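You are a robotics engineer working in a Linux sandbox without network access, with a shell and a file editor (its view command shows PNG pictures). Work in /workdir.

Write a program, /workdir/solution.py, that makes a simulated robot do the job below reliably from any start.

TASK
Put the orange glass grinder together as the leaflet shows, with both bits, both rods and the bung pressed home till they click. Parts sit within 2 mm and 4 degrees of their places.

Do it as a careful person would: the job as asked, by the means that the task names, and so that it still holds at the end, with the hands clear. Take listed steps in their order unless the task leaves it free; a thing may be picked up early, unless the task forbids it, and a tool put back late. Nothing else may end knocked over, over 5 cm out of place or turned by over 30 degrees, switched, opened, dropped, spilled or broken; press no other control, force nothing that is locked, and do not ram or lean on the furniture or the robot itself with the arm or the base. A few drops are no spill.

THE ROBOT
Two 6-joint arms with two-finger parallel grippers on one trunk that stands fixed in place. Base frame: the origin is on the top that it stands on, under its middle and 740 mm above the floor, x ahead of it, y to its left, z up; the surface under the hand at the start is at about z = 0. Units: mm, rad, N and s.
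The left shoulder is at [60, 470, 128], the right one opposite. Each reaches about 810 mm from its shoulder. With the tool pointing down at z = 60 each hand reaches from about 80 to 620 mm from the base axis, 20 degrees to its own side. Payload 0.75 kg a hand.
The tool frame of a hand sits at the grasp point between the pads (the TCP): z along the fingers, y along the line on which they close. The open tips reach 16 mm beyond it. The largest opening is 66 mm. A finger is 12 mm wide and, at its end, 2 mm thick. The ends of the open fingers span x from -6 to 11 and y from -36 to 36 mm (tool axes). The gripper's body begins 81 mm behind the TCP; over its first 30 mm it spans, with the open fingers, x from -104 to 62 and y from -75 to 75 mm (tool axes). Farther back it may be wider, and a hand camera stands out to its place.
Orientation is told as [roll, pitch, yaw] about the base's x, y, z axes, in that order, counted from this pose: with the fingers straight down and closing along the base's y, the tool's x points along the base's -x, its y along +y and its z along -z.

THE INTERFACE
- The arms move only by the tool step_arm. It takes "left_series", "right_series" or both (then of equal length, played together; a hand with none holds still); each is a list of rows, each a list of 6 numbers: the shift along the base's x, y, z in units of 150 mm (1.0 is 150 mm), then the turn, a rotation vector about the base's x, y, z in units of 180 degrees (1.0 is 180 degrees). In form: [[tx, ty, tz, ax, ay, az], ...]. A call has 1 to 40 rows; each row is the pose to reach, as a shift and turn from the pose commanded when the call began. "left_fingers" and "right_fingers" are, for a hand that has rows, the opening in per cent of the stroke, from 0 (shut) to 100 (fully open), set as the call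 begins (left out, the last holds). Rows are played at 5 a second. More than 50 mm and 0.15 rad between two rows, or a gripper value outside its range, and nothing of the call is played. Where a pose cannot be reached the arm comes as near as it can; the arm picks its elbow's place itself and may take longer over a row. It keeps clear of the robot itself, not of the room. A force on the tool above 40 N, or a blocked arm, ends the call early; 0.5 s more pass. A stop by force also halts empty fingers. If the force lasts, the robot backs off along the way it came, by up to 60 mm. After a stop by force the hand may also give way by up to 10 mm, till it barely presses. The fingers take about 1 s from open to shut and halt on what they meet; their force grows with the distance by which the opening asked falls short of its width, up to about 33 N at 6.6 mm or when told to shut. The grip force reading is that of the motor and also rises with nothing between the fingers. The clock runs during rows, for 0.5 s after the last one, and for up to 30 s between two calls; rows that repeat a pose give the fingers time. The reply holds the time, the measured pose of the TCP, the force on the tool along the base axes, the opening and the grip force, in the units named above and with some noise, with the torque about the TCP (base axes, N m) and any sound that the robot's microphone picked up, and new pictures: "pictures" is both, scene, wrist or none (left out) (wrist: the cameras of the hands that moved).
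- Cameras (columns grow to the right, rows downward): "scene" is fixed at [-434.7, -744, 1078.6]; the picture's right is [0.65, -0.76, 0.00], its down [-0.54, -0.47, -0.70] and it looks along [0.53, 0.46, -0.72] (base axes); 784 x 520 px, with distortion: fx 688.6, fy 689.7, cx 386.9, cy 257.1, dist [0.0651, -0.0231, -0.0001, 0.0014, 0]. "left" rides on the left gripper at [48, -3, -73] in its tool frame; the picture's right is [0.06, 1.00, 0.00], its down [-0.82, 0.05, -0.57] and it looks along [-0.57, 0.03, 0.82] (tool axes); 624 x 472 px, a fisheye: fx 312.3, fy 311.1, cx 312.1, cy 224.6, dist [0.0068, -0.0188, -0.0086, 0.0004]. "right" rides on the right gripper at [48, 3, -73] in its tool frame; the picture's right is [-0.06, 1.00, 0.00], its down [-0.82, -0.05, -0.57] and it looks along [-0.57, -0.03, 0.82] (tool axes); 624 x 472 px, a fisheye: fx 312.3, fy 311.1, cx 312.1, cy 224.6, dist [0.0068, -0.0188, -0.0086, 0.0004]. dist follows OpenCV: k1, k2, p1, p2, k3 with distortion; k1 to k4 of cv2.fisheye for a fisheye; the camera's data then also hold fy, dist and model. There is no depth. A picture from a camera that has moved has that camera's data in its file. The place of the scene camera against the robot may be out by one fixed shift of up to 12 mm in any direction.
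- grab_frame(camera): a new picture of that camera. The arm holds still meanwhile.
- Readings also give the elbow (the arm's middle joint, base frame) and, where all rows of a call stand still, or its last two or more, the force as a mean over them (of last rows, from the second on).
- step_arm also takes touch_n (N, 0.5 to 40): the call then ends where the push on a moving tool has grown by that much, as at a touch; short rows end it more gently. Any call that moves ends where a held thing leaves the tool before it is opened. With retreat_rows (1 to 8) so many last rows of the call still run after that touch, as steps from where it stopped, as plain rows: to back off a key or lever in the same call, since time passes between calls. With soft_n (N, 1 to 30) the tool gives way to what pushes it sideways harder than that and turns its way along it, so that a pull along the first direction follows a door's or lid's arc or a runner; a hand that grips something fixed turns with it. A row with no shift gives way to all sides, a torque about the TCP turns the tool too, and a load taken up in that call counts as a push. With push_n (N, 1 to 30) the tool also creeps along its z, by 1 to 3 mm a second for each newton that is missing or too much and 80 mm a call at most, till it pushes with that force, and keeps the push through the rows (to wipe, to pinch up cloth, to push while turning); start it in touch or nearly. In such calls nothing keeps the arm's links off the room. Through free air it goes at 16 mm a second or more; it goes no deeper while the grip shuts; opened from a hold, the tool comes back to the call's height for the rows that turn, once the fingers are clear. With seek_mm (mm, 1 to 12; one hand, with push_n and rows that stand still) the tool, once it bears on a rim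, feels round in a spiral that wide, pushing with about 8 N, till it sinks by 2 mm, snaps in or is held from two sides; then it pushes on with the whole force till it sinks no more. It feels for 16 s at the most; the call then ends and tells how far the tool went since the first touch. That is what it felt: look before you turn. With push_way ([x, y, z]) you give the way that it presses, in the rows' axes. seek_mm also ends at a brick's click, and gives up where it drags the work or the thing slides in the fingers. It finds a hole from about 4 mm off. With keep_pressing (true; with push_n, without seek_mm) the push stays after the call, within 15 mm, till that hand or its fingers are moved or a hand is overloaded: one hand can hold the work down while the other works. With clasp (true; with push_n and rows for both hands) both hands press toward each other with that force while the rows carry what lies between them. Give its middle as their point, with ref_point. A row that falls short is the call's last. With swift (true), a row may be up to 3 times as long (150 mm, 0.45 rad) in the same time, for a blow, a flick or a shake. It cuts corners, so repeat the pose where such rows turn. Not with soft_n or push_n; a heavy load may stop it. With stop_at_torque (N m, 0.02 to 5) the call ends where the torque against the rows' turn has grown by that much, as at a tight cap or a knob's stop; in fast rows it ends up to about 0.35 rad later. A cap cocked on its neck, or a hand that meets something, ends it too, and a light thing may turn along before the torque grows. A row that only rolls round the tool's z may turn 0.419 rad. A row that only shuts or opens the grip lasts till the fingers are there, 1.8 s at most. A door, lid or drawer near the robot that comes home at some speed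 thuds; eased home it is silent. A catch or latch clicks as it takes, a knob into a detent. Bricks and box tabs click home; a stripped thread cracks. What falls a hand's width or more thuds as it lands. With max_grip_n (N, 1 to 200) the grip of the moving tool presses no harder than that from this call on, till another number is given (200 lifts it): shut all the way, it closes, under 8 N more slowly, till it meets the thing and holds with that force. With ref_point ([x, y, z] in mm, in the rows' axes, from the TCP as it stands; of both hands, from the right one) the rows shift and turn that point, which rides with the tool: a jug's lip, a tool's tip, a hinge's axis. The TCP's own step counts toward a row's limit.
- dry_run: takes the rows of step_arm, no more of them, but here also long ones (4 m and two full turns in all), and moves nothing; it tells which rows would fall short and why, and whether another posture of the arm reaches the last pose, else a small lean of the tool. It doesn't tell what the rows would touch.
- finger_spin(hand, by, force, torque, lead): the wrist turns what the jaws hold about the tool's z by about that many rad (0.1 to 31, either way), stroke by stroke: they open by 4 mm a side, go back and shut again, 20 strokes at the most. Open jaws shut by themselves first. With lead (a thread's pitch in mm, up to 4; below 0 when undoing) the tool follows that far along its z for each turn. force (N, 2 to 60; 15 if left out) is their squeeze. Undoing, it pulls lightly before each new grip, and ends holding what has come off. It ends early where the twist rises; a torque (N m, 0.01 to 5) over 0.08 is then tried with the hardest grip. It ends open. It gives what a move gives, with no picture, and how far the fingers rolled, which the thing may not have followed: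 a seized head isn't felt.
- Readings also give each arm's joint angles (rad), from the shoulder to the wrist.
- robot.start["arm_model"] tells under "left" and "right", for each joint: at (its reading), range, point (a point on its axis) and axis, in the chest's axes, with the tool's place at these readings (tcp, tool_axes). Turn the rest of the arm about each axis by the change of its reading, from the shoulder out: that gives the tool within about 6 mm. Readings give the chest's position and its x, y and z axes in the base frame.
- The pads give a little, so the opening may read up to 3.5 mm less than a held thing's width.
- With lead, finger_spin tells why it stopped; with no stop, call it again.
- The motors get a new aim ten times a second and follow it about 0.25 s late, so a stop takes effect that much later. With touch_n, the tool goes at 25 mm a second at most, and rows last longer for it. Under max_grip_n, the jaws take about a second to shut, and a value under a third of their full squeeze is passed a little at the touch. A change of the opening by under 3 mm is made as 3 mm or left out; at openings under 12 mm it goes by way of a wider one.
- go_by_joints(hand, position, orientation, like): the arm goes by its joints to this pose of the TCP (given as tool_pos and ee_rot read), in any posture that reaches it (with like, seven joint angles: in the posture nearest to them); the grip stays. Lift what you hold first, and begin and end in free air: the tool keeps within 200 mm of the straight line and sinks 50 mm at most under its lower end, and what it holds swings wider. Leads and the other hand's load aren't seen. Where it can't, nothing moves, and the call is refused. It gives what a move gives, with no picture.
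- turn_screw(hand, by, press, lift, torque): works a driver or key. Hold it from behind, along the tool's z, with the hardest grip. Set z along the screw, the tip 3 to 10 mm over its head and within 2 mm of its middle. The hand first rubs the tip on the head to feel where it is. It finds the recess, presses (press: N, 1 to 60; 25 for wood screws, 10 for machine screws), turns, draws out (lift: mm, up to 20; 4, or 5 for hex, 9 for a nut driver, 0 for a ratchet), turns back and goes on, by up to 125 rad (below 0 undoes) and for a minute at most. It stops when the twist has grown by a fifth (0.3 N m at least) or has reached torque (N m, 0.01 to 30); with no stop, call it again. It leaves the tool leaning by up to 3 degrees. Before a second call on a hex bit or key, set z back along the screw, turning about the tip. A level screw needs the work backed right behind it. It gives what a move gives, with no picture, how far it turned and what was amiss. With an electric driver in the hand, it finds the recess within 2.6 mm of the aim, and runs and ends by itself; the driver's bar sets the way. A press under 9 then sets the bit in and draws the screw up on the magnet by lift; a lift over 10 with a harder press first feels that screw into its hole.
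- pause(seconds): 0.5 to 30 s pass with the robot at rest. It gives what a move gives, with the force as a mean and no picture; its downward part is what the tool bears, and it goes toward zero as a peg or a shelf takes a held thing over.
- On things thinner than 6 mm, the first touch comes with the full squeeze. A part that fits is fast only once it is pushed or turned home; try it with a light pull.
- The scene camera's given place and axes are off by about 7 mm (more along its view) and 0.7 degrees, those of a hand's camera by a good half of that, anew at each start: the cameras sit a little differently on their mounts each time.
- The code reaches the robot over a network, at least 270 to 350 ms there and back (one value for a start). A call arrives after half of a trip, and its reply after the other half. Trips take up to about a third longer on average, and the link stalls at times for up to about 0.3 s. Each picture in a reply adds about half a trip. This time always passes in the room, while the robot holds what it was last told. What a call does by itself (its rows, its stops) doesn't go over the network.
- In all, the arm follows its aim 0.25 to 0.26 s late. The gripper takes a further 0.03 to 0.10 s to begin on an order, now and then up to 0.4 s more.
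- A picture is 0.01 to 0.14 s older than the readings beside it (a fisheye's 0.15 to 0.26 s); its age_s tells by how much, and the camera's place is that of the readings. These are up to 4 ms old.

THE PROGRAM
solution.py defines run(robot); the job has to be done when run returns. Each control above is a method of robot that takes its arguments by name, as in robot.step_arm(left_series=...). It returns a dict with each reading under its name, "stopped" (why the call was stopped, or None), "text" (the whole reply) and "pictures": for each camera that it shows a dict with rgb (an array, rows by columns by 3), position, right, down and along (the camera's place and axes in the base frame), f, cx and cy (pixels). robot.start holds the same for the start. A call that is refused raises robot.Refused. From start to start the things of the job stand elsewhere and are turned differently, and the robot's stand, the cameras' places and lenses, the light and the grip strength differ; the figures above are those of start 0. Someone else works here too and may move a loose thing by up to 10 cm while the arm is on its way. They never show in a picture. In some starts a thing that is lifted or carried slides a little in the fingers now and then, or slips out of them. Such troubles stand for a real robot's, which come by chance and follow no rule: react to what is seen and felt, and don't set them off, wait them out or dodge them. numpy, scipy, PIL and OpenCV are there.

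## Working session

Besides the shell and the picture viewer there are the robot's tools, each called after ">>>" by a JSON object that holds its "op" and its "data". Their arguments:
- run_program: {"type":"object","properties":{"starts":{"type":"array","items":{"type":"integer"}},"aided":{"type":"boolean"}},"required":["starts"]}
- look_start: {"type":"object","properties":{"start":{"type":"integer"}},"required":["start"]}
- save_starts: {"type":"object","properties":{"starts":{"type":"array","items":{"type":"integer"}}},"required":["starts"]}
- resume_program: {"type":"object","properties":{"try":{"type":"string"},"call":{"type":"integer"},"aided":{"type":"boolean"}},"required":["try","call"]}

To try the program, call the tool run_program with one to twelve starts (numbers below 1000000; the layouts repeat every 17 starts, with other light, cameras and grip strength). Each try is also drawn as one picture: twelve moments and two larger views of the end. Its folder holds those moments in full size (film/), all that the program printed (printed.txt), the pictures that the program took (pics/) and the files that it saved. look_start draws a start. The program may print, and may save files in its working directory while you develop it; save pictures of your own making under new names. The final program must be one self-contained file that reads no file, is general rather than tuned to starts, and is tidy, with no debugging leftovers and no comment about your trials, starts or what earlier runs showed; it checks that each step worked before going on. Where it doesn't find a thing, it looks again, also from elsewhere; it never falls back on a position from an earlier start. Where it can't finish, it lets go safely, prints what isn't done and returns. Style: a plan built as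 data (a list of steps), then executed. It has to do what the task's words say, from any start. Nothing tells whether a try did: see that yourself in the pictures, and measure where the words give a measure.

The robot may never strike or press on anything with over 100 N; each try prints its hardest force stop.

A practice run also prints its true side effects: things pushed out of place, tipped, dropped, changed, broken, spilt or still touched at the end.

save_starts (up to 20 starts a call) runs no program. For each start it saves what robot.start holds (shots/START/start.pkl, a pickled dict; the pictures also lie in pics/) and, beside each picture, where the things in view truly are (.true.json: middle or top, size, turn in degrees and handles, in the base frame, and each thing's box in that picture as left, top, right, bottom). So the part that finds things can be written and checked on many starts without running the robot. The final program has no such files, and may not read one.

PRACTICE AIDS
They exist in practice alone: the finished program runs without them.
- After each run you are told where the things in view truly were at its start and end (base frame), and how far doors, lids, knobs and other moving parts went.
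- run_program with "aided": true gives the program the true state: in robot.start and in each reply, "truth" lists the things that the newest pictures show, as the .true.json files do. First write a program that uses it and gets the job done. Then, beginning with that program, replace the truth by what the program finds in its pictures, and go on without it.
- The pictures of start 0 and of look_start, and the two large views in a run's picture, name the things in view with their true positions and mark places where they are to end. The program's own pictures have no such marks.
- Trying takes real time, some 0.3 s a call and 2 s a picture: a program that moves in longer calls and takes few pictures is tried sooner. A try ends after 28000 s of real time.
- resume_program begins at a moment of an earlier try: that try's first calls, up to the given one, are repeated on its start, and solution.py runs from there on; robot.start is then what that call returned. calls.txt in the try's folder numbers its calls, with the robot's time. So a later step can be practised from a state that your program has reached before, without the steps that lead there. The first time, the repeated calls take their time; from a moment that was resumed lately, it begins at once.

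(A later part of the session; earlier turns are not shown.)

```bash
cd /workdir/dev; cat p70_rig.py p75_grips.py
```

```text
# ------------------------------------------------------------------ moving and looking

PARKED = over(0, 230, 320)
LOOKOUTS = [(40, 200, 0), (55, 400, 0), (95, 200, 0), (10, 400, 0), (35, 350, 20), (-15, 200, 0), (75, 330, 0)]  # waist, reach, lean


class Trouble(Exception):
    """Something went otherwise than meant."""


def raised(T, height):
    return frame(EZ * height) @ T


def steering(T, goal):
    """A small shift (x, y, turn about z) that takes a frame most of the way to a pose near it."""
    error = (np.kron(np.eye(2), T[:3, :3]) @ offset(T, goal))[[0, 1, 5]]
    return np.clip(0.75 * error, (-2, -2, -0.01), (2, 2, 0.01))


class Rig:
    """The arms and their cameras, with all that is believed about the table."""

    def __init__(self, robot):
        self.robot, self.arms = robot, {hand: Arm(robot, hand) for hand in HANDS}
        self.belief = Belief(self.arms.values())
        self.table, self.shunned = {hand: [] for hand in HANDS}, {hand: [] for hand in HANDS}
        self.grips, self.pictures, self.twists = {}, {}, itertools.cycle((0, 0.5, -0.5))
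        self.fast, self.done = set(), set()  # the parts that have clicked, and those that were seen to sit well
        for hand, arm in self.arms.items():
            mount = camera_mount([Picture(robot.start["pictures"][hand])], arm.side, arm.opening)
            self.belief.place(hand + " camera", mount, hand, spread(0.3, 0.3, 0.3, 0.2, 0.2, 0.2))

    def held(self, hand):
        return next((name for name in self.belief.things() if self.belief.parent[name] == hand), None)

    def holder(self, name):
        parent = self.belief.parent.get(name)
        return parent if parent in HANDS else None

    @staticmethod
    def nearer_hand(spot):
        return HANDS[int(spot[1] < 0)]

    def room(self, hand, but=(), extra=(), other=None):
        """What the hand has to keep clear of, with the other arm where it is or at other joint angles."""
        arm = self.arms[HANDS[hand == "left"]]
        elbow, wrist, T = self.belief.links_at(arm.name, arm.joints if other is None else other)
        balls = [(*p, 55) for p in np.linspace(elbow, wrist, 5)] + [(*apply(T, (-20, 0, -125)), 115), (*apply(T, (0, 0, -35)), 62)]
        things = [(KINDS[name].shape, self.belief.where(name)) for name in self.belief.things()
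                  if name not in but and name != self.held(hand)]
        return Room(self.belief, hand, things + list(extra), np.array(balls))

    def spheres(self, hand, opening=0):
        """The hand and what it holds, as spheres in the tool's axes."""
        spheres, name = hand_spheres(max(opening, self.arms[hand].opening)), self.held(hand)
        if name:
            body = body_spheres(KINDS[name].shape)
            spheres = np.vstack([spheres, np.c_[apply(self.belief.where(name, hand), body[:, :3]), body[:, 3]]])
        return spheres

    def update(self, hand):
        """Takes in the arm's readings, and what was heard of the thing that it holds."""
        arm = self.arms[hand]
        self.belief.track(arm)
        while arm.heard:
            sound = arm.heard.pop(0)
            if "pop" in sound:
                self.fast.discard(self.held(hand))
            if "snap" in sound or "click" in sound:
                self.fast.add(self.held(hand))

    def follow(self, hand, path, **options):
        """Moves along the path of joint angles."""
        self.arms[hand].regain_aim()
        stopped = self.arms[hand].follow(path, **options)
        self.update(hand)
        if stopped:
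            raise Trouble(stopped)

    def play(self, hand, steps, **options):
        """Plays small steps of the joints from the present aim."""
        arm = self.arms[hand]
        stopped = arm.send(arm.aim + steps, **options)
        self.update(hand)
        return stopped

    def hold(self, hand, rows, **options):
        return self.play(hand, np.zeros((rows, 6)), **options)

    def ease(self, hand):
        """Takes the strain off the joints, so that the hand neither presses nor springs away when it lets go."""
        self.arms[hand].lose_aim()
        self.arms[hand].regain_aim()
        self.update(hand)
        self.belief.loosen(hand, self.belief.BEND / 2)

    def go(self, hand, goal, opening=None):
        """Travels through free air to these joint angles."""
        if np.abs(goal - self.arms[hand].joints).max() > 0.04:
            path = self.room(hand).route(self.arms[hand].joints, goal, self.spheres(hand, opening or 0))
            if path is None:
                raise Trouble(f"the {hand} arm has no free way")
            self.follow(hand, paced(path, 30 if self.held(hand) else 42), opening=opening)
        elif opening is not None:
            self.hold(hand, 4, opening=opening)

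    def slide(self, hand, name, pose, pace=6.0):
        """Moves the hand, or what it holds, straight to a pose at so many mm a row."""
        start = self.belief.where(name)
        d = offset(start, pose)
        rows = int(max(np.linalg.norm(d[:3]), 100 * np.linalg.norm(d[3:])) / pace) + 1
        poses = np.array([nudge(start, share * d) for share in np.r_[np.arange(1, rows) / (rows - 0.6), 1]])
        path = self.belief.joints_for(hand, poses @ self.belief.where(hand, name))
        if np.any((path < LOW) | (path > HIGH)) or np.abs(np.diff(np.vstack([self.arms[hand].joints, path]), axis=0)).max() > 0.4:
            raise Trouble(f"the {hand} arm can't go straight there")
        self.follow(hand, path)

    def lift(self, hand, height):
        self.slide(hand, hand, raised(self.belief.where(hand), height))

    def miss(self, name, pose):
        """How far the frame is from a pose: sideways and upward in mm, and turned in degrees."""
        T = self.belief.where(name)
        return np.linalg.norm((T - pose)[:2, 3]), (T - pose)[2, 3], np.linalg.norm(offset(T, pose)[3:]) / DEG

    def steps(self, hand, name, shifts, drop=0.0, push=0.0):
        """Turns of the aim that shift the frame by (x, y, turn about z), let it down by so many mm and make it press
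        straight down with so many N more. The shoulder and the elbow stick most, so they have no part in the shift."""
        b, fine = self.belief, [0, 3, 4, 5]
        rates = np.kron(np.eye(2), b.where(name)[:3, :3]) @ riding(b.where(name, hand)) @ jacobian(self.arms[hand].joints)
        weights = np.array([1, 1, 0.3, 30, 30, KINDS[name].size.max() / 2 if name in KINDS and KINDS[name].repeats else 10])
        steer = np.zeros((6, 6))
        steer[fine] = np.linalg.pinv(weights[:, None] * rates[:, fine], rcond=0.005) * weights
        return shifts @ steer[:, [0, 1, 5]].T + np.linalg.solve(rates, -drop * np.eye(6)[2]) - push * rates[2] / STIFFNESS

    def lower(self, hand, name, pose, within=None):
        """After a move downward: lets the hand, or what it holds, on down to a pose in small steps, steering
        it to within so many mm if that is asked. Tells whether it got there before something bore it."""
        lost = waits = 0
        while lost < np.select(self.arms[hand].force[2] > np.array([9, 3.5]), [0.5, 4.5], 9):
            sideways, height, _ = self.miss(name, pose)
            if height < 1 and (within is None or sideways < within or waits > 5):
                return True
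            drop = 0 if height < 1 else min(height, np.clip(height / 4, 2.5, 7))
            step = self.steps(hand, name, steering(self.belief.where(name), pose) * (within is not None), drop)
            stopped = self.play(hand, np.array([step, step]))
            if stopped:
                raise Trouble(stopped)
            lost, waits = max(0, lost + 0.7 * drop - (height - self.miss(name, pose)[1])), waits + (drop == 0)
        return False

    def close_in(self, hand, name, goal, top, last, look):
        """From the top height over a goal, comes down by sight till the hand, or what it holds, stands true at the last."""
        look()
        for start in ((top + last) / 2, last + 14, last + 14):
            for height in (start, last):
                fall = self.miss(name, raised(goal(), height))[1]
                self.slide(hand, name, raised(goal(), height))
                look()
            sideways, height, turned = self.miss(name, raised(goal(), last))
            print("   close", name, np.round((fall, sideways, height, turned), 2))  #D
            if fall > 4 and sideways < 3.5 and height > -5 and turned < 1.5:
                break

    def view(self, hand):
        """A new picture, with its colours set right by those of the table."""
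        data = self.robot.grab_frame(camera=hand)["pictures"][hand]
        if len(self.table[hand]) < 4:
            rgb = np.asarray(data["rgb"], float).reshape(-1, 3)[::7]
            self.table[hand].append(rgb[(rgb[:, 1] > 1.2 * rgb[:, 0] + 3) & (rgb[:, 2] > 1.15 * rgb[:, 0])])
        picture = Picture(data, COLOURS["table"][:3] / np.median(np.vstack(self.table[hand]), 0))
        opening = self.grips[hand].width if self.held(hand) else self.arms[hand].opening
        mask_fingers(picture, self.belief.pose[hand + " camera"], opening)
        self.pictures[hand] = picture
        return View(self.belief, hand, picture)

    def look(self, hand, wanted=()):
        """Takes a picture and learns from the wanted things and from the large ones near by."""
        view = self.view(hand)
        marks = [name for name in ("base", "grid", "pan", "stand") if name in self.belief.things() and name not in wanted]
        view.seen = [name for name in marks + list(wanted) if view.follow(name, 0.01 if name in wanted else 0.3)]
        return view

    def survey(self, wanted):
        """Looks over the table from ever more places till the wanted things are found anew, and then closely
        at the spots that might be them. Tells what is still missing."""
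        missing, hints, twist = [name for name in KINDS if name in wanted], [], next(self.twists) * np.eye(6)[5]

        def scan(hand, q):
            self.go(hand, q, None if self.held(hand) else 66)
            view = self.look(hand)
            missing[:] = [name for name in missing if not view.find(name)]
            return view.hints

        self.park()
        for (waist, reach, lean), (hand, arm) in itertools.product(LOOKOUTS, self.arms.items()):
            if missing:
                hints += scan(hand, over(-arm.side * waist, reach, 320, lean) + twist)
                if reach > 250:
                    self.go(hand, PARKED)
        visited = []
        for _, name, spot in sorted(hints, key=lambda hint: -hint[0]):
            if name in missing and len(visited) < 6 and all(np.linalg.norm(spot - other) > 50 for other in visited):
                hand = self.nearer_hand(spot)
                self.park(but=hand)
                q = self.viewpoint(hand, name, 170, PARKED, [], spot)
                if q is not None:
                    visited.append(spot)
                    scan(hand, q)
        self.park()
        return missing

    def park(self, but=None):
        for hand in HANDS:
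            if hand != but:
                self.go(hand, PARKED)

    def viewpoint(self, hand, name, distance, near, used, spot=None):
        """Joint angles with a free view of the thing, or of the spot where it might be; near to some and unlike those used."""
        b, room = self.belief, self.room(hand)
        spot, mount = apply(b.where(name), KINDS[name].middle) if spot is None else spot, b.pose[hand + " camera"]
        aimed = inverse(frame(apply(mount, (distance + 0.6 * KINDS[name].size.max()) * np.array([0, -0.27, 0.96]))))
        tools = np.array([frame(spot, turn(EZ * heading * DEG) @ turn(-EY * lean * DEG) @ DOWN) @ aimed
                          for heading, lean in itertools.product(range(0, 360, 15), (0, 15, 30, 45))])
        q, eyes = b.joints_for(hand, tools), (tools @ mount)[:, :3, 3]
        cost = strain(q) + 0.3 * np.abs(q - near).sum(1) + np.abs(tools[:, 2, 2] + 0.96)
        cost += np.where(room.clearance(q, self.spheres(hand, 66)) > 25, 0, np.inf)
        between = eyes[:, None] + np.linspace(0, 0.9, 16)[:, None] * (spot - eyes)[:, None]
        cost += 0.5 * np.maximum(0, 8 - self.room(hand, [name] + b.riders(name)).gaps(between, 0).min(1))
        for other in used:
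            cost += 3 * np.exp(-np.sum((q - other) ** 2, 1))
        return q[cost.argmin()] if np.isfinite(cost.min()) else None

    def vantage(self, hand, name, tool):
        """Joint angles that put the tool as near that pose as gives a fair view of the thing past what the hand holds."""
        b, held, rated = self.belief, self.held(hand), []
        shifts = np.array(list(itertools.product(range(-120, 121, 30), range(-120, 121, 30), (0, 40))))
        tools = np.array([frame(shift) @ tool for shift in shifts])
        q = b.joints_for(hand, tools)
        costs = np.linalg.norm(shifts, axis=1) / 200 + 0.2 * strain(q)
        costs += np.where(self.room(hand).clearance(q, self.spheres(hand)) > np.where(shifts.any(1), 15, -np.inf), 0, np.inf)
        for i in np.argsort(costs):
            if rated and costs[i] >= min(rated)[0]:
                break
            back = inverse(tools[i] @ b.pose[hand + " camera"])
            load = [(KINDS[held].shape, b.where(held, hand + " camera"))]
            share = Patch(self.pictures[hand], KINDS[name].shape, back @ b.where(name), load).rate()[2]
            rated.append((costs[i] + 3 * max(0, 0.4 - share), i))
        return q[min(rated)[1]]

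    def locate(self, hand, name, near=None):
        """Takes a close look at the thing, from near these joint angles; if it is no longer there, looks for it from elsewhere."""
        self.park(but=hand)
        b, used, near = self.belief, [], self.arms[hand].joints if near is None else near
        for attempt, distance in enumerate((150, 190, 280, 170, 230)):
            under = next((thing for thing in ("base", "stand") if name in b.riders(thing)), None)
            if attempt == 3 and self.survey([under if under == "stand" else name]):
                raise Trouble(f"can't find the {name}")
            q = self.viewpoint(hand, name, distance, near, used + self.shunned[hand])
            if q is None:
                continue
            used.append(q)
            self.go(hand, q, None if self.held(hand) else 66)
            before, view = b.where(name), self.look(hand, [name] if under else [])
            found = name in view.seen if under else view.find(name) or name in view.seen
            if found or under and (view.find(under) and view.follow(name, 0.01) or view.find(name)):
                if distance < 200 and np.linalg.norm((b.where(name) - before)[:3, 3]) < 40:
                    return
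                used = []
        if used:
            raise Trouble(f"can't get a close look at the {name}")



# ------------------------------------------------------------------ choosing how to take hold

class Grips:
    """Ways to hold a thing across one width, as tool poses in its axes: one row for each way, one column
    for each turn of the thing that leaves it looking the same. Endwise, the fingers close along its axis."""

    TILTS = [*np.arange(-60, 61, 7.5), -75, 75, -90, 90, -135, 135]

    def __init__(self, name, width, spots, headings, best_tilt=0, force=200, endwise=False):
        self.name, self.width, self.force, self.endwise = name, width, force, endwise
        self.opening, self.narrowest = min(width + 15, 66), max(width - 5, 0.4 * width)
        ways = list(itertools.product(spots, headings, [0] if endwise and not KINDS[name].repeats else self.TILTS))
        self.tools = np.array([KINDS[name].turns @ frame(spot[:3], turn(EX * endwise * 90 * DEG) @ turn(EZ * heading * DEG)
                                                         @ turn(EY * tilt * DEG) @ DOWN) @ inverse(PAD) for spot, heading, tilt in ways])
        self.cost = np.array([spot[3] + 0.8 * ((tilt - best_tilt) / 45) ** 2 + 0.02 * bool(best_tilt) * max(0, tilt + 8) for spot, _, tilt in ways])


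# Spots are x, y, z and how much worse they hold than the best one. A tilt below zero shows the camera a thing's side.
# A thing's first grips are the usual ones; the others are for where it may have fallen.
GRIPS = [
    Grips("pan", 2.75, [(0, 66.5, 14, 0), (0, -66.5, 14, 0)], (0, 180)),
    Grips("grid", 3.2, [(61.2, 0, 14, 0), (-61.2, 0, 14, 0)], (90, 270)),
    Grips("bung", 22, [(0, 0, 14.5, 0), (0, 0, 16.5, 0.3), (0, 0, 10, 2)], (0,), -10, force=18),
    Grips("bung", 19, [(0, 0, 9.5, 3)], (0, 180), force=18, endwise=True),
    Grips("sponge", 26, [(0, 0, 36, 0)], (90,), force=10),
    Grips("sponge", 13, [(0, 0, 36, 3)], (0,), force=10),
    Grips("sponge", 46, [(0, 0, 23, 3)], (0, 180), force=10, endwise=True),
    Grips("large bit", 19, [(0, 0, 13, 0), (0, 0, 16, 0.1)], (0,), -10),
    Grips("large bit", 22, [(0, 0, 11, 3)], (0, 180), endwise=True),
    Grips("small bit", 14, [(0, 0, 7.5, 0), (0, 0, 9.5, 0.2)], (0,), -10),
    Grips("small bit", 29, [(0, 0, 14.3, 3)], (0, 180), endwise=True),
    *[Grips(rod, 10, [(0, 0, 33, 0), (0, 0, 48, 0.3), (0, 0, 64, 0.6)], (0,), -20) for rod in ("first rod", "second rod")],
    Grips("shield", 5, [(0, 0, 93, 0), (25, 0, 93, 0.3), (-25, 0, 93, 0.3)], (0,)),
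    Grips("shield", 36, [(62, 0, 18, 3), (-62, 0, 18, 3)], (0, 180), endwise=True),
]


def grip_costs(rig, hand, grips, pose, tools, rise, other=PARKED):
    """For each of these ways to hold the thing at that pose and to rise from there: its cost and its best turn."""
    b, name, tools = rig.belief, grips.name, pose @ tools
    low, high = b.joints_for(hand, tools), b.joints_for(hand, raised(tools, rise))
    cost = np.maximum(strain(low), strain(high)) + np.where(np.abs(high - low).max(-1) < 1.0, 0, np.inf)
    for q in rig.shunned[hand]:
        cost += 0.1 + 0.4 * np.exp(-4 * np.sum((low - q) ** 2, -1))
    able = np.isfinite(cost) & (tools[..., 2, 2] < -0.4)
    cost[~able] = np.inf
    if able.any():
        spheres, room = hand_spheres(grips.opening), rig.room(hand, [name], [(KINDS[name].shape, pose)], other)
        stages = [low[able] + share * (high - low)[able] for share in (0, 0.15, 0.5)]
        near, far = (np.min([room.clearance(q, spheres[part]) for q in stages], 0) for part in (spheres[:, 2] > -10, spheres[:, 2] <= -10))
        others = rig.room(hand, [name], other=other)
        near = np.minimum(near, others.clearance(low[able], pad_edges(grips.width)))
        sight = np.linspace(b.pose[hand + " camera"][:, 3], PAD[:, 3], 16)[:-3] @ tools[able][:, :3].transpose(0, 2, 1)
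        cost[able] += np.clip(0.25 * (6 - others.gaps(sight, 0).min(1)), 0, 1.5)
        cost[able] += 0.1 * np.maximum(0, 3.5 - near) ** 2 + 0.04 * np.maximum(0, 5 - far) ** 2 + 3 * np.maximum(0, 0.5 - np.minimum(near, far))
        cost[able] += np.where(np.minimum(near, far) > -3, 0, np.inf)
    return cost.min(1), cost.argmin(1)


# A hand holds a thing with one of some grips and takes it to a stopover on the table or, if there is none, to its seat;
# there it has that spin about its own axis.
Carry = collections.namedtuple("Carry", "cost hand grips grip spin stopover", defaults=[np.inf] + [None] * 5)


def cheapest(carries):
    return min(carries, key=lambda carry: carry.cost, default=Carry())


def holds(rig, name, pose, rise, favoured=None):
    """The ways to take the thing at that pose, as (hand, grips, tools, costs, best turns); with no pose, the way it is held now."""
    if pose is None:
        hand = rig.holder(name)
        return [(hand, rig.grips[hand], (KINDS[name].turns @ rig.belief.where(hand, name))[None], 0, [0])]
    found = []
    for hand, grips in itertools.product(HANDS, [grips for grips in GRIPS if grips.name == name]):
        costs, turns = grip_costs(rig, hand, grips, pose, grips.tools, rise)
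        able = np.isfinite(costs)
        if able.any():
            found.append((hand, grips, grips.tools[able], (costs + grips.cost - 0.3 * (hand == favoured))[able], turns[able]))
    return found


def best_carry(rig, starts, goal, rise):
    """The best carry from one of these holds to a pose."""
    best = Carry()
    for hand, grips, tools, costs, first in starts:
        if np.min(costs) < best.cost:
            more, last = grip_costs(rig, hand, grips, goal, tools, rise)
            way = np.argmin(costs + more)
            grip = tools[way, first[way]]
            best = cheapest([best, Carry((costs + more)[way], hand, grips, grip, tools[way, last[way]] @ inverse(grip))])
    return best


def stopovers(rig, name):
    """Poses in which the thing could be set down on free spots of the table, upright or on its side."""
    kind, chosen = KINDS[name], []
    spots = np.array(list(itertools.product(range(80, 461, 20), range(-400, 401, 20), [10.0])))
    free = np.min([shape.distance(apply(back, spots)) for shape, back, *_ in rig.room("left", [name]).things], 0)
    free -= np.linalg.norm(kind.size[:2]) / 2
    for i in np.argsort(np.hypot(spots[:, 0] - 200, spots[:, 1]) - 3 * np.minimum(free, 70)):
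        if free[i] > 20 and len(chosen) < 5 and all(np.linalg.norm(spots[i] - spot) > 110 for spot in chosen):
            chosen.append(spots[i])
    rests = kind.rests[:1]
    if rig.holder(name) or rig.belief.where(name)[2, 2] < 0.3:
        rests += [rest for rest in kind.rests if abs(rest[2, 2]) < 0.1][:1]
    for rest, spot in itertools.product(rests, chosen):
        for yaw in np.arange(0, 360, 45) if rest[2, 2] < 0.9 else np.arange(0, 360 / kind.repeats, 30) if kind.repeats else [0]:
            yield frame(spot * (1, 1, 0), turn(EZ * yaw * DEG)) @ rest


def plan_carry(rig, name, seat, rise, favoured=None):
    """How to get the thing to its seat: with one grip if that goes well, or else by way of the table.
    With no seat, it is to be set down. The cost is infinite where there is no way."""
    held = rig.holder(name) is not None
    starts = holds(rig, name, None if held else rig.belief.where(name), rise, favoured)
    best = Carry() if seat is None else best_carry(rig, starts, seat, rise)
    for pose in stopovers(rig, name) if best.cost > (5 if held else 3.5) else ():
        first = best_carry(rig, starts, raised(pose, 10 * held), rise)
        if first.cost + 1.5 < best.cost:
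            onward = 3 * (1 - pose[2, 2]) if seat is None else min(20, best_carry(rig, holds(rig, name, pose, rise), seat, rise).cost)
            best = cheapest([best, first._replace(cost=first.cost + 1.5 + onward, stopover=raised(pose, 10 * held))])
    return best


def plan_handover(rig, name, seat, rise):
    """Joint angles with which the holding hand offers the thing upright, and the other hand's carry from there."""
    giver, grips = rig.holder(name), next(grips for grips in GRIPS if grips.name == name)
    taker, plans = HANDS[giver == "left"], []
    poses = np.array([frame((x, y, z), turn(EZ * yaw * DEG))
                      for x, y, z, yaw in itertools.product((160, 240, 320), (-160, -80, 0, 80, 160), (130, 200), range(0, 360, 20))])
    q = rig.belief.joints_for(giver, poses @ rig.belief.where(giver, name))
    costs = strain(q) + np.where(rig.room(giver).clearance(q, rig.spheres(giver)) > 30, 0, np.inf)
    onward = grips.cost + np.minimum(5, grip_costs(rig, taker, grips, seat, grips.tools, rise)[0])
    for i in np.argsort(costs)[:60]:
        more, turns = grip_costs(rig, taker, grips, poses[i], grips.tools, rise, q[i])
        way = np.argmin(more + onward)
        plans.append((q[i], Carry(costs[i] + (more + onward)[way], taker, grips, grips.tools[way, turns[way]])))
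    return min(plans, key=lambda plan: plan[1].cost)
```

```bash
cd /workdir/dev; sed -n 1,260p p80_job.py
```

```text
# ------------------------------------------------------------------ the job

# A part goes onto another thing at a seat, straight down from `rise` above it. On the way it can catch at the
# heights `rims`; there it is moved round in circles as wide as `stir`. From within `short` of the seat, a loose
# part settles by itself, and one that `clicks` is pressed home.
Part = collections.namedtuple("Part", "name onto seat rise rims stir short clicks")
PARTS = {part.name: part for part in [
    Part("pan", "base", (0, -15, TOP), 86, (52.5, 21.5, 6), 6, 4.5, False),
    Part("grid", "pan", (0, 0, LEDGE), 68, (33.5, 6.3), 6, 4.5, False),
    Part("bung", "grid", (36, -40, PLATE - 7), 45, (7,), 2.5, 7.5, True),
    Part("sponge", "grid", (0, 37.5, 3.6 - LEDGE), 58, (22,), 0, 11, False),
    Part("large bit", "base", (*SHAFT, TOP + 22), 66, (30.5,), 5, 18, True),
    Part("small bit", "base", (*SHAFT, TOP + 44.6), 56, (8,), 3, 9, True),
    Part("first rod", "base", (SOCKET_X, SOCKET_Y, TOP - 14), 70, (14,), 5, 6, True),
    Part("second rod", "base", (-SOCKET_X, SOCKET_Y, TOP - 14), 70, (14,), 5, 6, True),
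    Part("shield", "base", (0, SOCKET_Y, TOP + 10), 86, (51,), 6, 11, False),
]}
ATTEMPTS = 12


def seat_of(rig, part):
    return rig.belief.where(part.onto) @ frame(part.seat)


def home_of(rig, name):
    """Where the thing belongs on the motor base, if all under it stand in the middle of their play."""
    return home_of(rig, PARTS[name].onto) @ frame(PARTS[name].seat) if name in PARTS else rig.belief.where(name)


def off_seat(rig, part):
    """How far the part is from its seat: sideways, upward, and turned from the nearest of its like turns."""
    T, kind = inverse(seat_of(rig, part)) @ rig.belief.where(part.name), KINDS[part.name]
    turned = min(np.linalg.norm(offset(T, spin)[3:]) for spin in kind.turns) if kind.repeats else angle_between(T[:3, 2], EZ)
    return np.hypot(*T[:2, 3]), T[2, 3], turned / DEG


def off_middle(rig, part):
    """How far the part is from where it belongs on the motor base, shift and turn taken together, in mm."""
    d = offset(home_of(rig, part.name), rig.belief.where(part.name))
    return np.hypot(*d[:2]) + abs(d[5]) * KINDS[part.name].size.max() / 4


def entered(rig, part):
    """Whether the part is a push fit that stands in its place already, so that pressing is all that is left to do."""
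    sideways, height, turned = off_seat(rig, part)
    if sideways > 6:
        rig.fast.discard(part.name)
    return part.name in rig.fast or part.clicks and sideways < 2 and height < 3.5 and turned < 10


def search_for(rig, names):
    """Looks for those of the things that haven't been seen yet, and tells which are still missing."""
    unseen = {"stand" if name in ON_STAND else name for name in names} - set(rig.belief.things())
    return rig.survey(unseen) if unseen else []


def look_at_base(rig):
    """Takes a close look at the motor base and at what is on it."""
    rig.belief.shake()
    rig.locate(rig.nearer_hand(rig.belief.where("base")[:3, 3]), "base")


def check_hold(rig, hand, name, marks):
    """Looks at the held thing and the marks, and tells whether one of the marks was seen."""
    b = rig.belief
    if rig.arms[hand].opening < rig.grips[hand].narrowest:
        raise Trouble("it slipped out of the fingers")
    b.loosen(name, spread(0.15, 0.05, 0.15, 0.1, 0.2, 0.1), b.where(hand, name) @ PAD)
    seen = rig.look(hand, marks + [name]).seen
    if name not in seen or marks and marks[0] not in seen: print("      only", seen)  #D
    return any(mark in seen for mark in marks)


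def take_hold(rig, name, carry, rise):
    """Comes down on the thing by sight and grips it."""
    b, hand, grips = rig.belief, carry.hand, carry.grips

    def goal():
        return b.where(name) @ carry.grip

    def look():
        if name not in rig.look(hand, [name]).seen:
            raise Trouble("lost sight of it on the way down")

    rig.go(hand, b.joints_for(hand, raised(goal(), rise)), grips.opening)
    rig.close_in(hand, hand, goal, rise, 20, look)
    if not any(rig.lower(hand, hand, raised(goal(), 3), 1.5) for _ in range(2)):
        raise Trouble("the fingers met something")
    look()
    rig.lower(hand, hand, goal(), 0.6)
    print("   grasp", np.round(rig.miss(hand, goal()), 2))  #D
    rig.hold(hand, 8, opening=0, max_grip_n=grips.force)
    if not grips.narrowest < rig.arms[hand].opening < grips.width + 2.5:
        rig.hold(hand, 6, opening=grips.opening)
        raise Trouble("the fingers missed it")
    b.hang(name, hand)
    rig.grips[hand], pad = grips, carry.grip @ PAD
    b.loosen(name, spread(0.3, 2, 0.3, 2, 0.7, 3), pad)
    pinch = np.diag(1 / np.square([np.inf, 0.15, np.inf, 0.4 * DEG, np.inf, 0.4 * DEG]))
    b.observe(name, hand, inverse(carry.grip), riding(pad).T @ pinch @ riding(pad))


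def fetch(rig, part):
    """Takes a close look at the part and grips it with the hand that suits best."""
    b, name, hand = rig.belief, part.name, None
    for missing in search_for(rig, (name, part.onto)):
        raise Trouble(f"can't find the {missing}")
    carry = plan_carry(rig, name, seat_of(rig, part), part.rise)
    for _ in range(3):
        if hand is None or carry.hand not in (hand, None):
            hand = carry.hand or rig.nearer_hand(b.where(name)[:3, 3])
            rig.locate(hand, name, b.joints_for(hand, b.where(name) @ carry.grip) if carry.hand else None)
            carry = plan_carry(rig, name, seat_of(rig, part), part.rise, hand)
            if carry.hand: print(name, carry.hand, round(carry.cost, 2), "tilt", round(np.degrees(np.arcsin(carry.grip[2, 0]))), "at", (carry.grip @ PAD)[:3, 3].round(), "w", carry.grips.width, carry.stopover is not None)  #D
    if np.isinf(carry.cost):
        raise Trouble("no way to take hold of it")
    rig.park(but=carry.hand)
    take_hold(rig, name, carry, part.rise)


def pick_up(rig, part):
    """Lifts the gripped part and looks how it sits in the fingers."""
    hand = rig.holder(part.name)
    rig.lift(hand, part.rise)
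    rig.belief.loosen(hand, rig.belief.BEND)
    check_hold(rig, hand, part.name, [])


def let_go(rig, hand, name, parent, rise):
    """Opens the fingers and lifts them clear."""
    b = rig.belief
    rig.hold(hand, 6, opening=rig.grips[hand].opening)
    b.hang(name, parent)
    b.loosen(name, spread(0.7, 0.7, 1, 1, 1, 1))
    if parent in b.seated:
        b.loosen(parent, b.PLAY)
    rig.lift(hand, min(rise, 60))


def set_down(rig, name, carry, rise):
    """Stands the held thing on the table."""
    b, hand, pose = rig.belief, carry.hand, carry.stopover @ carry.spin
    rig.go(hand, b.joints_for(hand, raised(pose, 40) @ b.where(hand, name)))
    rig.close_in(hand, name, lambda: pose, 40, 3, lambda: check_hold(rig, hand, name, []))
    rig.lower(hand, name, raised(pose, -20))
    rig.ease(hand)
    let_go(rig, hand, name, None, rise)


def hand_over(rig, part):
    """Holds the part upright for the other hand, which takes it from above."""
    giver = rig.holder(part.name)
    q, carry = plan_handover(rig, part.name, seat_of(rig, part), part.rise)
    print("   hand over", giver, round(carry.cost, 2), q.round(2))  #D
    if np.isinf(carry.cost):
        raise Trouble("no way to hand it over")
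    rig.go(giver, q)
    check_hold(rig, giver, part.name, [])
    take_hold(rig, part.name, carry, part.rise)
    rig.hold(giver, 6, opening=rig.grips[giver].opening)
    rig.slide(giver, giver, rig.belief.where(giver) @ frame(-35 * EZ))
    rig.go(giver, PARKED)


class Fitting:
    """One go at getting a held part into its seat, where it is to have that spin about its own axis."""

    EIGHTHS = np.arange(9) * np.pi / 4
    CIRCLE = np.vstack([np.c_[np.cos(EIGHTHS), np.sin(EIGHTHS), 0.003 * np.sin(2 * EIGHTHS)], np.zeros((2, 3))])

    def __init__(self, rig, part, spin=np.eye(4)):
        self.rig, self.part, self.name, self.hand, self.spin = rig, part, part.name, rig.holder(part.name), spin
        self.marks = ["base"] + ["grid"] * ("grid" in rig.belief.seated) + ["pan"] * (part.onto == "pan")

    def goal(self, height=0):
        return raised(seat_of(self.rig, self.part) @ self.spin, height)

    def height(self):
        return off_seat(self.rig, self.part)[1]

    def move(self, shifts, drop=0.0, push=0.0):
        """Plays small shifts of the part, and tells why if they were stopped."""
        return self.rig.play(self.hand, self.rig.steps(self.hand, self.name, np.array(shifts), drop, push))

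    def look(self):
        return check_hold(self.rig, self.hand, self.name, self.marks)

    def look_in_touch(self):
        """In touch, the arm may have bent, the part may have swivelled in the fingers, and a loose thing under it may have slid."""
        b, (sideways, height, _) = self.rig.belief, off_seat(self.rig, self.part)
        if self.part.clicks and sideways < 9 and height < -6:  # it can't sink below its seat, so the fingers have slid down it
            b.place(self.name, inverse(b.where(self.hand)) @ self.goal(1), self.hand, spread(1.5, 1.5, 3, 2, 2, 0.5))
        b.loosen(self.hand, b.BEND / 4)
        b.loosen(self.name, spread(0, 0, 0.3, 0, 1.5, 0), b.where(self.hand, self.name) @ PAD)
        if self.part.onto in b.seated:
            b.loosen(self.part.onto, b.PLAY)
        return self.look()

    def set_upright(self):
        """A push fit whose foot has caught swivels in the fingers; taking the grip back over the foot sets it upright."""
        b, hand = self.rig.belief, self.hand
        T, grip = b.where(self.name), b.where(hand) @ PAD
        across = unit(np.cross(grip[:3, 1], EZ))
        lean, lever = T[:3, 2] @ across, (inverse(T) @ grip)[2, 3]
        if self.part.clicks and abs(lean) > 4.5 * DEG and lever > 3:
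            way = -np.sign(lean) * across
            for _ in range(14):
                self.move([0.6 * way] * 2)
                moved = (b.where(hand) @ PAD - grip)[:3, 3] @ way
                if moved > abs(lean) * lever - 0.2:
                    break
            b.pose[self.name] = inverse(b.where(hand)) @ frame(T[:3, 3], turn(np.cross(EZ, way) * moved / lever) @ T[:3, :3])
            self.look_in_touch()
            print("   upright", np.round((lean / DEG, lever, _, moved), 1), np.round(off_seat(self.rig, self.part), 1))  #D

    def line_up(self):
        """Makes sure that the seat is still where it was, and brings the part over it."""
        rig, hand = self.rig, self.hand

        def above():
            return self.goal(self.part.rise) @ rig.belief.where(hand, self.name)

        rig.belief.shake()
        rig.go(hand, rig.vantage(hand, self.part.onto, above()))
        if not self.look():
            print("   mark not seen")  #D
            rig.locate(hand, "base")
        rig.go(hand, rig.belief.joints_for(hand, above()))

    def work_in(self):
        """Brings the part down from over its seat. Where it sticks on the way, it is lifted off and let down anew."""
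        rig, part = self.rig, self.part
        for top in (part.rise, part.rims[0] + 28, part.rims[0] + 28):
            rig.close_in(self.hand, self.name, self.goal, top, part.rims[0] + 11, self.look)
            self.let_down()
            print("   felt", np.round(off_seat(rig, part), 1), rig.arms[self.hand].force)  #D
            rig.ease(self.hand)
            self.look_in_touch()
            sideways, height, turned = off_seat(rig, part)
            print("   seen", np.round((sideways, height, turned), 1), "CLICK" * (self.name in rig.fast))  #D
            if self.name in rig.fast or -5 < height < part.short and sideways < 4 and turned < 8:
                return
            rig.lift(self.hand, max(10, part.rims[0] + 28 - height))
        raise Trouble("it didn't go in")

    def let_down(self):
        """Centres the part anew over each rim, and lowers it till something bears it."""
        lower = functools.partial(self.rig.lower, self.hand, self.name)
        for rim in self.part.rims:
            if lower(self.goal(rim + 5), 1.0):
                self.look()
                lower(self.goal(rim + 2.5), 0.45)
                print("   rim", rim, np.round(self.rig.miss(self.name, self.goal(rim)), 2))  #D
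                lower(self.goal(rim - 4), np.inf)
            if not self.stir(rim):
                return
        lower(self.goal(-8), np.inf if self.part.onto in self.rig.belief.seated else None)
```

```bash
cd /workdir/dev; sed -n 261,500p p80_job.py
```

```text
    def circle(self, radius, push, drop=0.0, middle=0.0):
        """Moves the part once round in a circle, and pushes it down so many N harder."""
        stopped = self.move(radius * self.CIRCLE + middle, drop, push)
        self.look_in_touch()
        print("   circle", radius, push, np.round(off_seat(self.rig, self.part), 1), self.rig.arms[self.hand].force, "CLICK" * (self.name in self.rig.fast), stopped or "")  #D
        self.set_upright()
        return not stopped

    def stir(self, rim):
        """While the part rests on the rim, moves it round the seat's axis in ever wider circles. Tells whether it sank."""
        self.look_in_touch()
        self.set_upright()
        for radius in (1.5, 2, 2.5, 3, 3.5, 4, 5, 6):
            middle = steering(self.rig.belief.where(self.name), self.goal())
            if radius > self.part.stir or self.height() < rim - 2 or not self.circle(radius, 1, middle=middle):
                break
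        return self.height() < rim - 2

    def settle(self):
        """A flat part with one edge down may have the other on a rim; drawn toward its low side, it drops in when let go."""
        T = self.rig.belief.where(self.name)
        if np.abs(T[2, :2]) @ KINDS[self.name].size[:2] > 4:
            print("   draw")  #D
            self.move(np.outer(np.r_[1:6, 5, 5], unit(T[:3, 2] * (1, 1, 0))))
            self.rig.ease(self.hand)

    def press(self):
        """Pushes straight down ever harder, rocking the part a little. It goes on for a while after the click,
        since that sets the part straight. A part that is right down has clicked, heard or not."""
        rig, lowest, hardest, after = self.rig, self.height() + 1, 0, 0
        for count in range(13):
            (_, height, turned), fast = off_seat(rig, self.part), self.name in rig.fast
            force = rig.arms[self.hand].force
            hardest = max(hardest, force[2], np.linalg.norm(force) - (2 if fast else 6))
            if fast and hardest + 3 * after > 24 and turned < 2.5 and count > 2 or not fast and height > 4 and turned > 12:
                break
            if not self.circle(1.3, 4 * (hardest < 27 and after < 4), np.clip(lowest - height, 0, 8)):
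                break
            lowest, after = min(lowest, height), after + fast
        _, height, turned = off_seat(rig, self.part)
        if height < 1.6 and turned < 4:
            rig.fast.add(self.name)
        rig.ease(self.hand)
        if self.name not in rig.fast:
            rig.lift(self.hand, self.part.rims[0] + 11)
            raise Trouble("it didn't click")

    def draw_to_middle(self):
        """Slides the part on its seat to where it belongs on the motor base."""
        rig = self.rig
        for _ in range(4):
            seen = self.look_in_touch()
            print("   middle", seen, np.round(offset(home_of(rig, self.name), rig.belief.where(self.name)) / [1, 1, 1, DEG, DEG, DEG], 2))  #D
            if not seen or off_middle(rig, self.part) < 0.5:
                break
            for _ in range(3):
                self.move([steering(rig.belief.where(self.name), home_of(rig, self.name))] * 2)
        rig.ease(self.hand)


def sits(rig, part, hand):
    """Whether the part is seen on its seat: from where the hand is, or else from better places."""
    b, name, used = rig.belief, part.name, []
    for limit in (1.5, 2.0, 2.6):
        if used:
            b.loosen(name, spread(1, 1, 1, 1.5, 1.5, 1.5))
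            q = rig.viewpoint(hand, name, 140, used[-1], used)
            rig.go(hand, used[-1] if q is None else q, 66)
        used.append(rig.arms[hand].joints)
        seen = name in rig.look(hand, ["base", name]).seen
        sideways, height, turned = off_seat(rig, part)
        print("   after", seen, np.round(off_seat(rig, part), 2))  #D
        corner = abs(height - 0.6) + np.abs(b.where(name)[2, :2]) @ KINDS[name].size[:2] / 2
        if seen and max(0.9 * sideways, 0.7 * corner, 0.75 * turned) < limit:
            return True
    return False


def leave_seated(rig, part, fitting):
    """Gets the part down the last bit of its way, lets go and checks the outcome."""
    if part.clicks:
        fitting.press()
    else:
        fitting.settle()
    let_go(rig, fitting.hand, part.name, part.onto, part.rise)
    if not sits(rig, part, fitting.hand):
        raise Trouble("it doesn't sit right")


def back_off(rig):
    """After trouble: notes what has left the fingers, lets go of what is fast or seated, and lifts the hands clear."""
    b = rig.belief
    for hand in sorted(HANDS, key=lambda hand: rig.held(hand) is not None):
        arm, part = rig.arms[hand], PARTS.get(rig.held(hand))
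        if part:
            rig.hold(hand, 3)
        if part and (part.name in rig.fast or part.name in rig.done):
            let_go(rig, hand, part.name, part.onto, 30)
        elif part and arm.opening < rig.grips[hand].narrowest:
            if off_seat(rig, part)[0] < 12:
                b.place(part.name, frame(part.seat), part.onto, spread(1, 1, 3, 3, 3, 3))
            else:
                T = b.where(part.name)
                T = level(T, frame(EZ * b.tops(T[None, :3, 3], [part.name])))
                b.place(part.name, T, None, lying(T, 30, 30))
        with contextlib.suppress(Trouble):
            for _ in range(4):
                if rig.room(hand).clearance(arm.joints[None], rig.spheres(hand))[0] < 15:
                    rig.lift(hand, 30)


def note(rig, part, trouble):
    """Tells of the trouble, and shuns the posture in which it came about."""
    print(f"{part.name}: {trouble}")
    for hand, arm in rig.arms.items():
        if np.abs(arm.joints - PARKED).max() > 0.1:
            rig.shunned[hand].append(arm.joints)


def put_in(rig, part):
    """Gets a part to its seat, and tells whether the job can go on. Where something goes wrong
    it tries anew; a part that is fast is set straight twice at most."""
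    name, tries, mends = part.name, 0, 0
    for attempt in range(ATTEMPTS):
        try:
            if attempt:
                back_off(rig)
            if mends > 2:
                break
            if not rig.holder(name):
                fetch(rig, part)
                if entered(rig, part):
                    spin = frame(rotation=level(rig.belief.where(name, part.onto), np.eye(4))[:3, :3])
                    leave_seated(rig, part, Fitting(rig, part, spin))
                    rig.done.add(name)
                    break
                pick_up(rig, part)
                tries = 0
            if name == "shield" and rig.grips[rig.holder(name)].endwise:  # lying flat, it offers no other grip
                hand_over(rig, part)
            carry = plan_carry(rig, name, seat_of(rig, part) if tries < 2 else None, part.rise)
            if np.isinf(carry.cost):
                raise Trouble("no way to put it down")
            if carry.stopover is not None:
                set_down(rig, name, carry, part.rise)
                continue
            fitting, tries = Fitting(rig, part, carry.spin), tries + 1
            fitting.line_up()
            fitting.work_in()
            leave_seated(rig, part, fitting)
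            rig.done.add(name)
            break
        except Trouble as trouble:
            note(rig, part, trouble)
            mends += name in rig.fast
    return name in rig.done or name in rig.fast and not rig.holder(name)


def centre(rig, part, limit):
    """The pan and the grid have too much play together; a part that stands so many mm off the middle is drawn there."""
    for attempt in range(4):
        try:
            back_off(rig)
            rig.belief.seat(part.name, frame(part.seat), part.onto)
            look_at_base(rig)
            print("   off middle", np.round(offset(home_of(rig, part.name), rig.belief.where(part.name)) / [1, 1, 1, DEG, DEG, DEG], 2), round(off_middle(rig, part), 2))  #D
            if off_middle(rig, part) < limit or attempt > 1:
                break
            fetch(rig, part)
            del rig.belief.seated[part.name]
            Fitting(rig, part).draw_to_middle()
        except Trouble as trouble:
            note(rig, part, trouble)
    return not rig.holder(part.name)


def finish(rig):
    """Puts down whatever is still held, and takes the hands clear."""
    for _ in range(3):
        try:
            back_off(rig)
            for name in filter(None, map(rig.held, HANDS)):
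                carry = plan_carry(rig, name, None, 50)
                if np.isfinite(carry.cost):
                    set_down(rig, name, carry, 50)
            return rig.park()
        except Trouble as trouble:
            print(f"clearing away: {trouble}")


def look_round(rig):
    """Finds what is on the table, and takes a close look at the motor base."""
    for _ in range(3):
        try:
            missing = search_for(rig, KINDS)
            if "base" not in missing:
                look_at_base(rig)
            if not missing:
                return
        except Trouble as trouble:
            print(f"looking round: {trouble}")


PLAN = [
    (put_in, "pan"),
    (put_in, "grid"),
    (put_in, "bung"),
    (centre, "grid", 0.75),
    (put_in, "sponge"),
    (centre, "grid", 1.3),
    (put_in, "large bit"),
    (put_in, "small bit"),
    (put_in, "first rod"),
    (put_in, "second rod"),
    (put_in, "shield"),
]


def run(robot):
    rig = Rig(robot)
    look_round(rig)
    for action, name, *details in PLAN:
        part, rig.shunned = PARTS[name], {hand: [] for hand in HANDS}
        if not action(rig, part, *details):
            break
        rig.belief.seat(name, frame(part.seat), part.onto)
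    finish(rig)
    missing = [name for name in PARTS if name not in rig.done]
    print("not done: " + ", ".join(missing) if missing else "the grinder is put together")
```

```bash
cd /workdir/dev; cat x_over.py x_log.py; ls /workdir/runs | tail -8; cat /workdir/runs/040_start8/notes.txt | tail -30; cat /workdir/runs/040_start8/printed.txt | tail -20
```

```text
_look = Fitting.look
DROP = None
_rng = None
def look(s):
    global _rng, DROP
    rig = s.rig
    if _rng is None:
        _rng = np.random.default_rng(int(abs(rig.robot.start["left_tool_pos"][0] * 10)) + 2)
        DROP = set(_rng.permutation(list(PARTS))[:4])
    if s.name in DROP and s.height() > s.part.rims[0] + 5 and _rng.random() < 0.5:
        DROP.discard(s.name)
        print(f"{s.name}: DROPPED at {np.round(off_seat(rig, s.part))}")
        rig.hold(s.hand, 3, opening=rig.grips[s.hand].width + 3.5)
        rig.hold(s.hand, 3, opening=rig.grips[s.hand].width + 14)
        rig.hold(s.hand, 7, opening=0)
        raise Trouble("let fall")
    return _look(s)
Fitting.look = look
ATTEMPTS = 7

import pickle, time, traceback, os
_run = run
class Recorder:
    def __init__(s, robot):
        s.robot, s.Refused, s.start, s.log = robot, robot.Refused, robot.start, []
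    def pack(s, r):
        r = dict(r); r['pictures'] = {k: {**d, 'rgb': cv2.imencode('.png', d['rgb'])[1]} for k, d in (r.get('pictures') or {}).items()}
        return r
    def __getattr__(s, name):
        def call(**k):
            r = getattr(s.robot, name)(**k); s.log.append((name, k, s.pack(r))); return r
        return call
_print = print
_views = []
_learn, _view, _sight = View.learn, Rig.view, View.sight
def learn(s, name, sight, limit=60):
    ok = _learn(s, name, sight, limit)
    px = s.picture.project(apply(sight.fit.pose, sight.fit.outline.points)) if sight.fit and hasattr(sight.fit, 'each') else None
    s.notes.append(dict(name=name, ok=ok, score=sight.score, agreement=sight.agreement, share=sight.share, support=sight.support, surprise=getattr(sight, 'surprise', -1), px=px,
        merit=None if px is None else sight.fit.each, pose=sight.fit.pose if sight.fit else None, info=sight.fit.info if sight.fit else None,
        where={n: s.belief.where(n) for n in s.belief.things() + [s.hand, s.camera]}, doubt=s.belief.doubt(name, s.hand)))
    return ok
def view(s, hand):
    v = _view(s, hand); v.notes = []; _views.append(dict(call=len(s.robot.log), hand=hand, notes=v.notes, held=s.held(hand))); return v
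View.learn, Rig.view = learn, view
def run(robot):
    global print
    rec = Recorder(robot)
    notes = open('notes.txt', 'w')
    def print(*a):
        _print(f'[{len(rec.log)}]', *a, file=notes, flush=True)
        if not str(a[0]).startswith(' ') and len(a) < 5: _print(f'[{len(rec.log)}]', *a)
    try: _run(rec)
    except Exception: _print(traceback.format_exc())
    pickle.dump(dict(start=rec.pack(robot.start), log=rec.log, views=_views), open('log.pkl', 'wb'))
039_start15
039_start16
039_start3
040_start2
040_start4
040_start6
040_start8
040_start9
[867]    circle 1.3 4 [0.4 4.8 3.8] [  6.7 -11.    9.6]  
[869]    circle 1.3 4 [0.4 4.8 3.7] [ 3.9 -3.1  8. ]  
[871]    circle 1.3 4 [0.2 2.2 4.4] [-3.   7.4  5.4] CLICK 
[873]    circle 1.3 4 [0.4 1.  3.6] [ 5.  -7.3 18.4] CLICK 
[875]    circle 1.3 4 [0.5 1.  3.8] [-2.8  4.7 15.2] CLICK 
[877]    circle 1.3 4 [0.6 1.  4.1] [ 5.6 -9.7 29.7] CLICK 
[879]    circle 1.3 0 [0.6 1.1 4. ] [ 1.8  0.8 24.2] CLICK 
[881]    circle 1.3 0 [0.6 1.1 3.8] [ 0.4  0.1 22.1] CLICK 
[883]    circle 1.3 0 [0.6 1.1 4. ] [ 6.7 -6.8 26.5] CLICK 
[885]    circle 1.3 0 [0.7 1.1 3.8] [-4.2  7.9 16.7] CLICK 
[887]    circle 1.3 0 [0.7 1.1 3.9] [-1.4  5.5 20.6] CLICK 
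[889]    circle 1.3 0 [0.7 1.1 3.6] [-4.   9.4 18.2] CLICK 
[891]    circle 1.3 0 [0.7 1.1 3.8] [-0.8  4.  19.8] CLICK 
[895]    after True [0.71 2.17 3.24]
[897]    after True [1.27 1.6  2.37]
[899] first rod left -0.29 tilt -15 at [ 0.  0. 33.] w 10 False
[905]    close left [26.15  0.32  2.07  0.36]
[916]    grasp [ 0.06 -2.01  0.1 ]
[920] first rod: DROPPED at [ 2. 69.  0.]
[923] first rod: let fall
[929] first rod right 0.0 tilt -22 at [ 0.  0. 48.] w 10 False
[931] first rod: lost sight of it on the way down
[949] first rod right 18.25 tilt -90 at [ 0.  0. 33.] w 10 True
[1012] first rod: can't get a close look at the first rod
[1030] first rod left 20.23 tilt -90 at [ 0.  0. 33.] w 10 True
[1032] first rod: lost sight of it on the way down
[1060] first rod: can't get a close look at the first rod
[1088] first rod: no way to take hold of it
[1147] first rod: can't find the first rod
[1147] not done: first rod, second rod, shield
[53] pan: DROPPED at [68. 83.  0.]
[56] pan: let fall
[214] grid: it doesn't sit right
[313] bung: DROPPED at [ 2. 37.  1.]
[316] bung: let fall
[550] sponge: it didn't go in
[686] large bit: DROPPED at [ 1. 63.  0.]
[689] large bit: let fall
[920] first rod: DROPPED at [ 2. 69.  0.]
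[923] first rod: let fall
[931] first rod: lost sight of it on the way down
[1012] first rod: can't get a close look at the first rod
[1032] first rod: lost sight of it on the way down
[1060] first rod: can't get a close look at the first rod
[1088] first rod: no way to take hold of it
[1147] first rod: can't find the first rod
[1147] not done: first rod, second rod, shield
```

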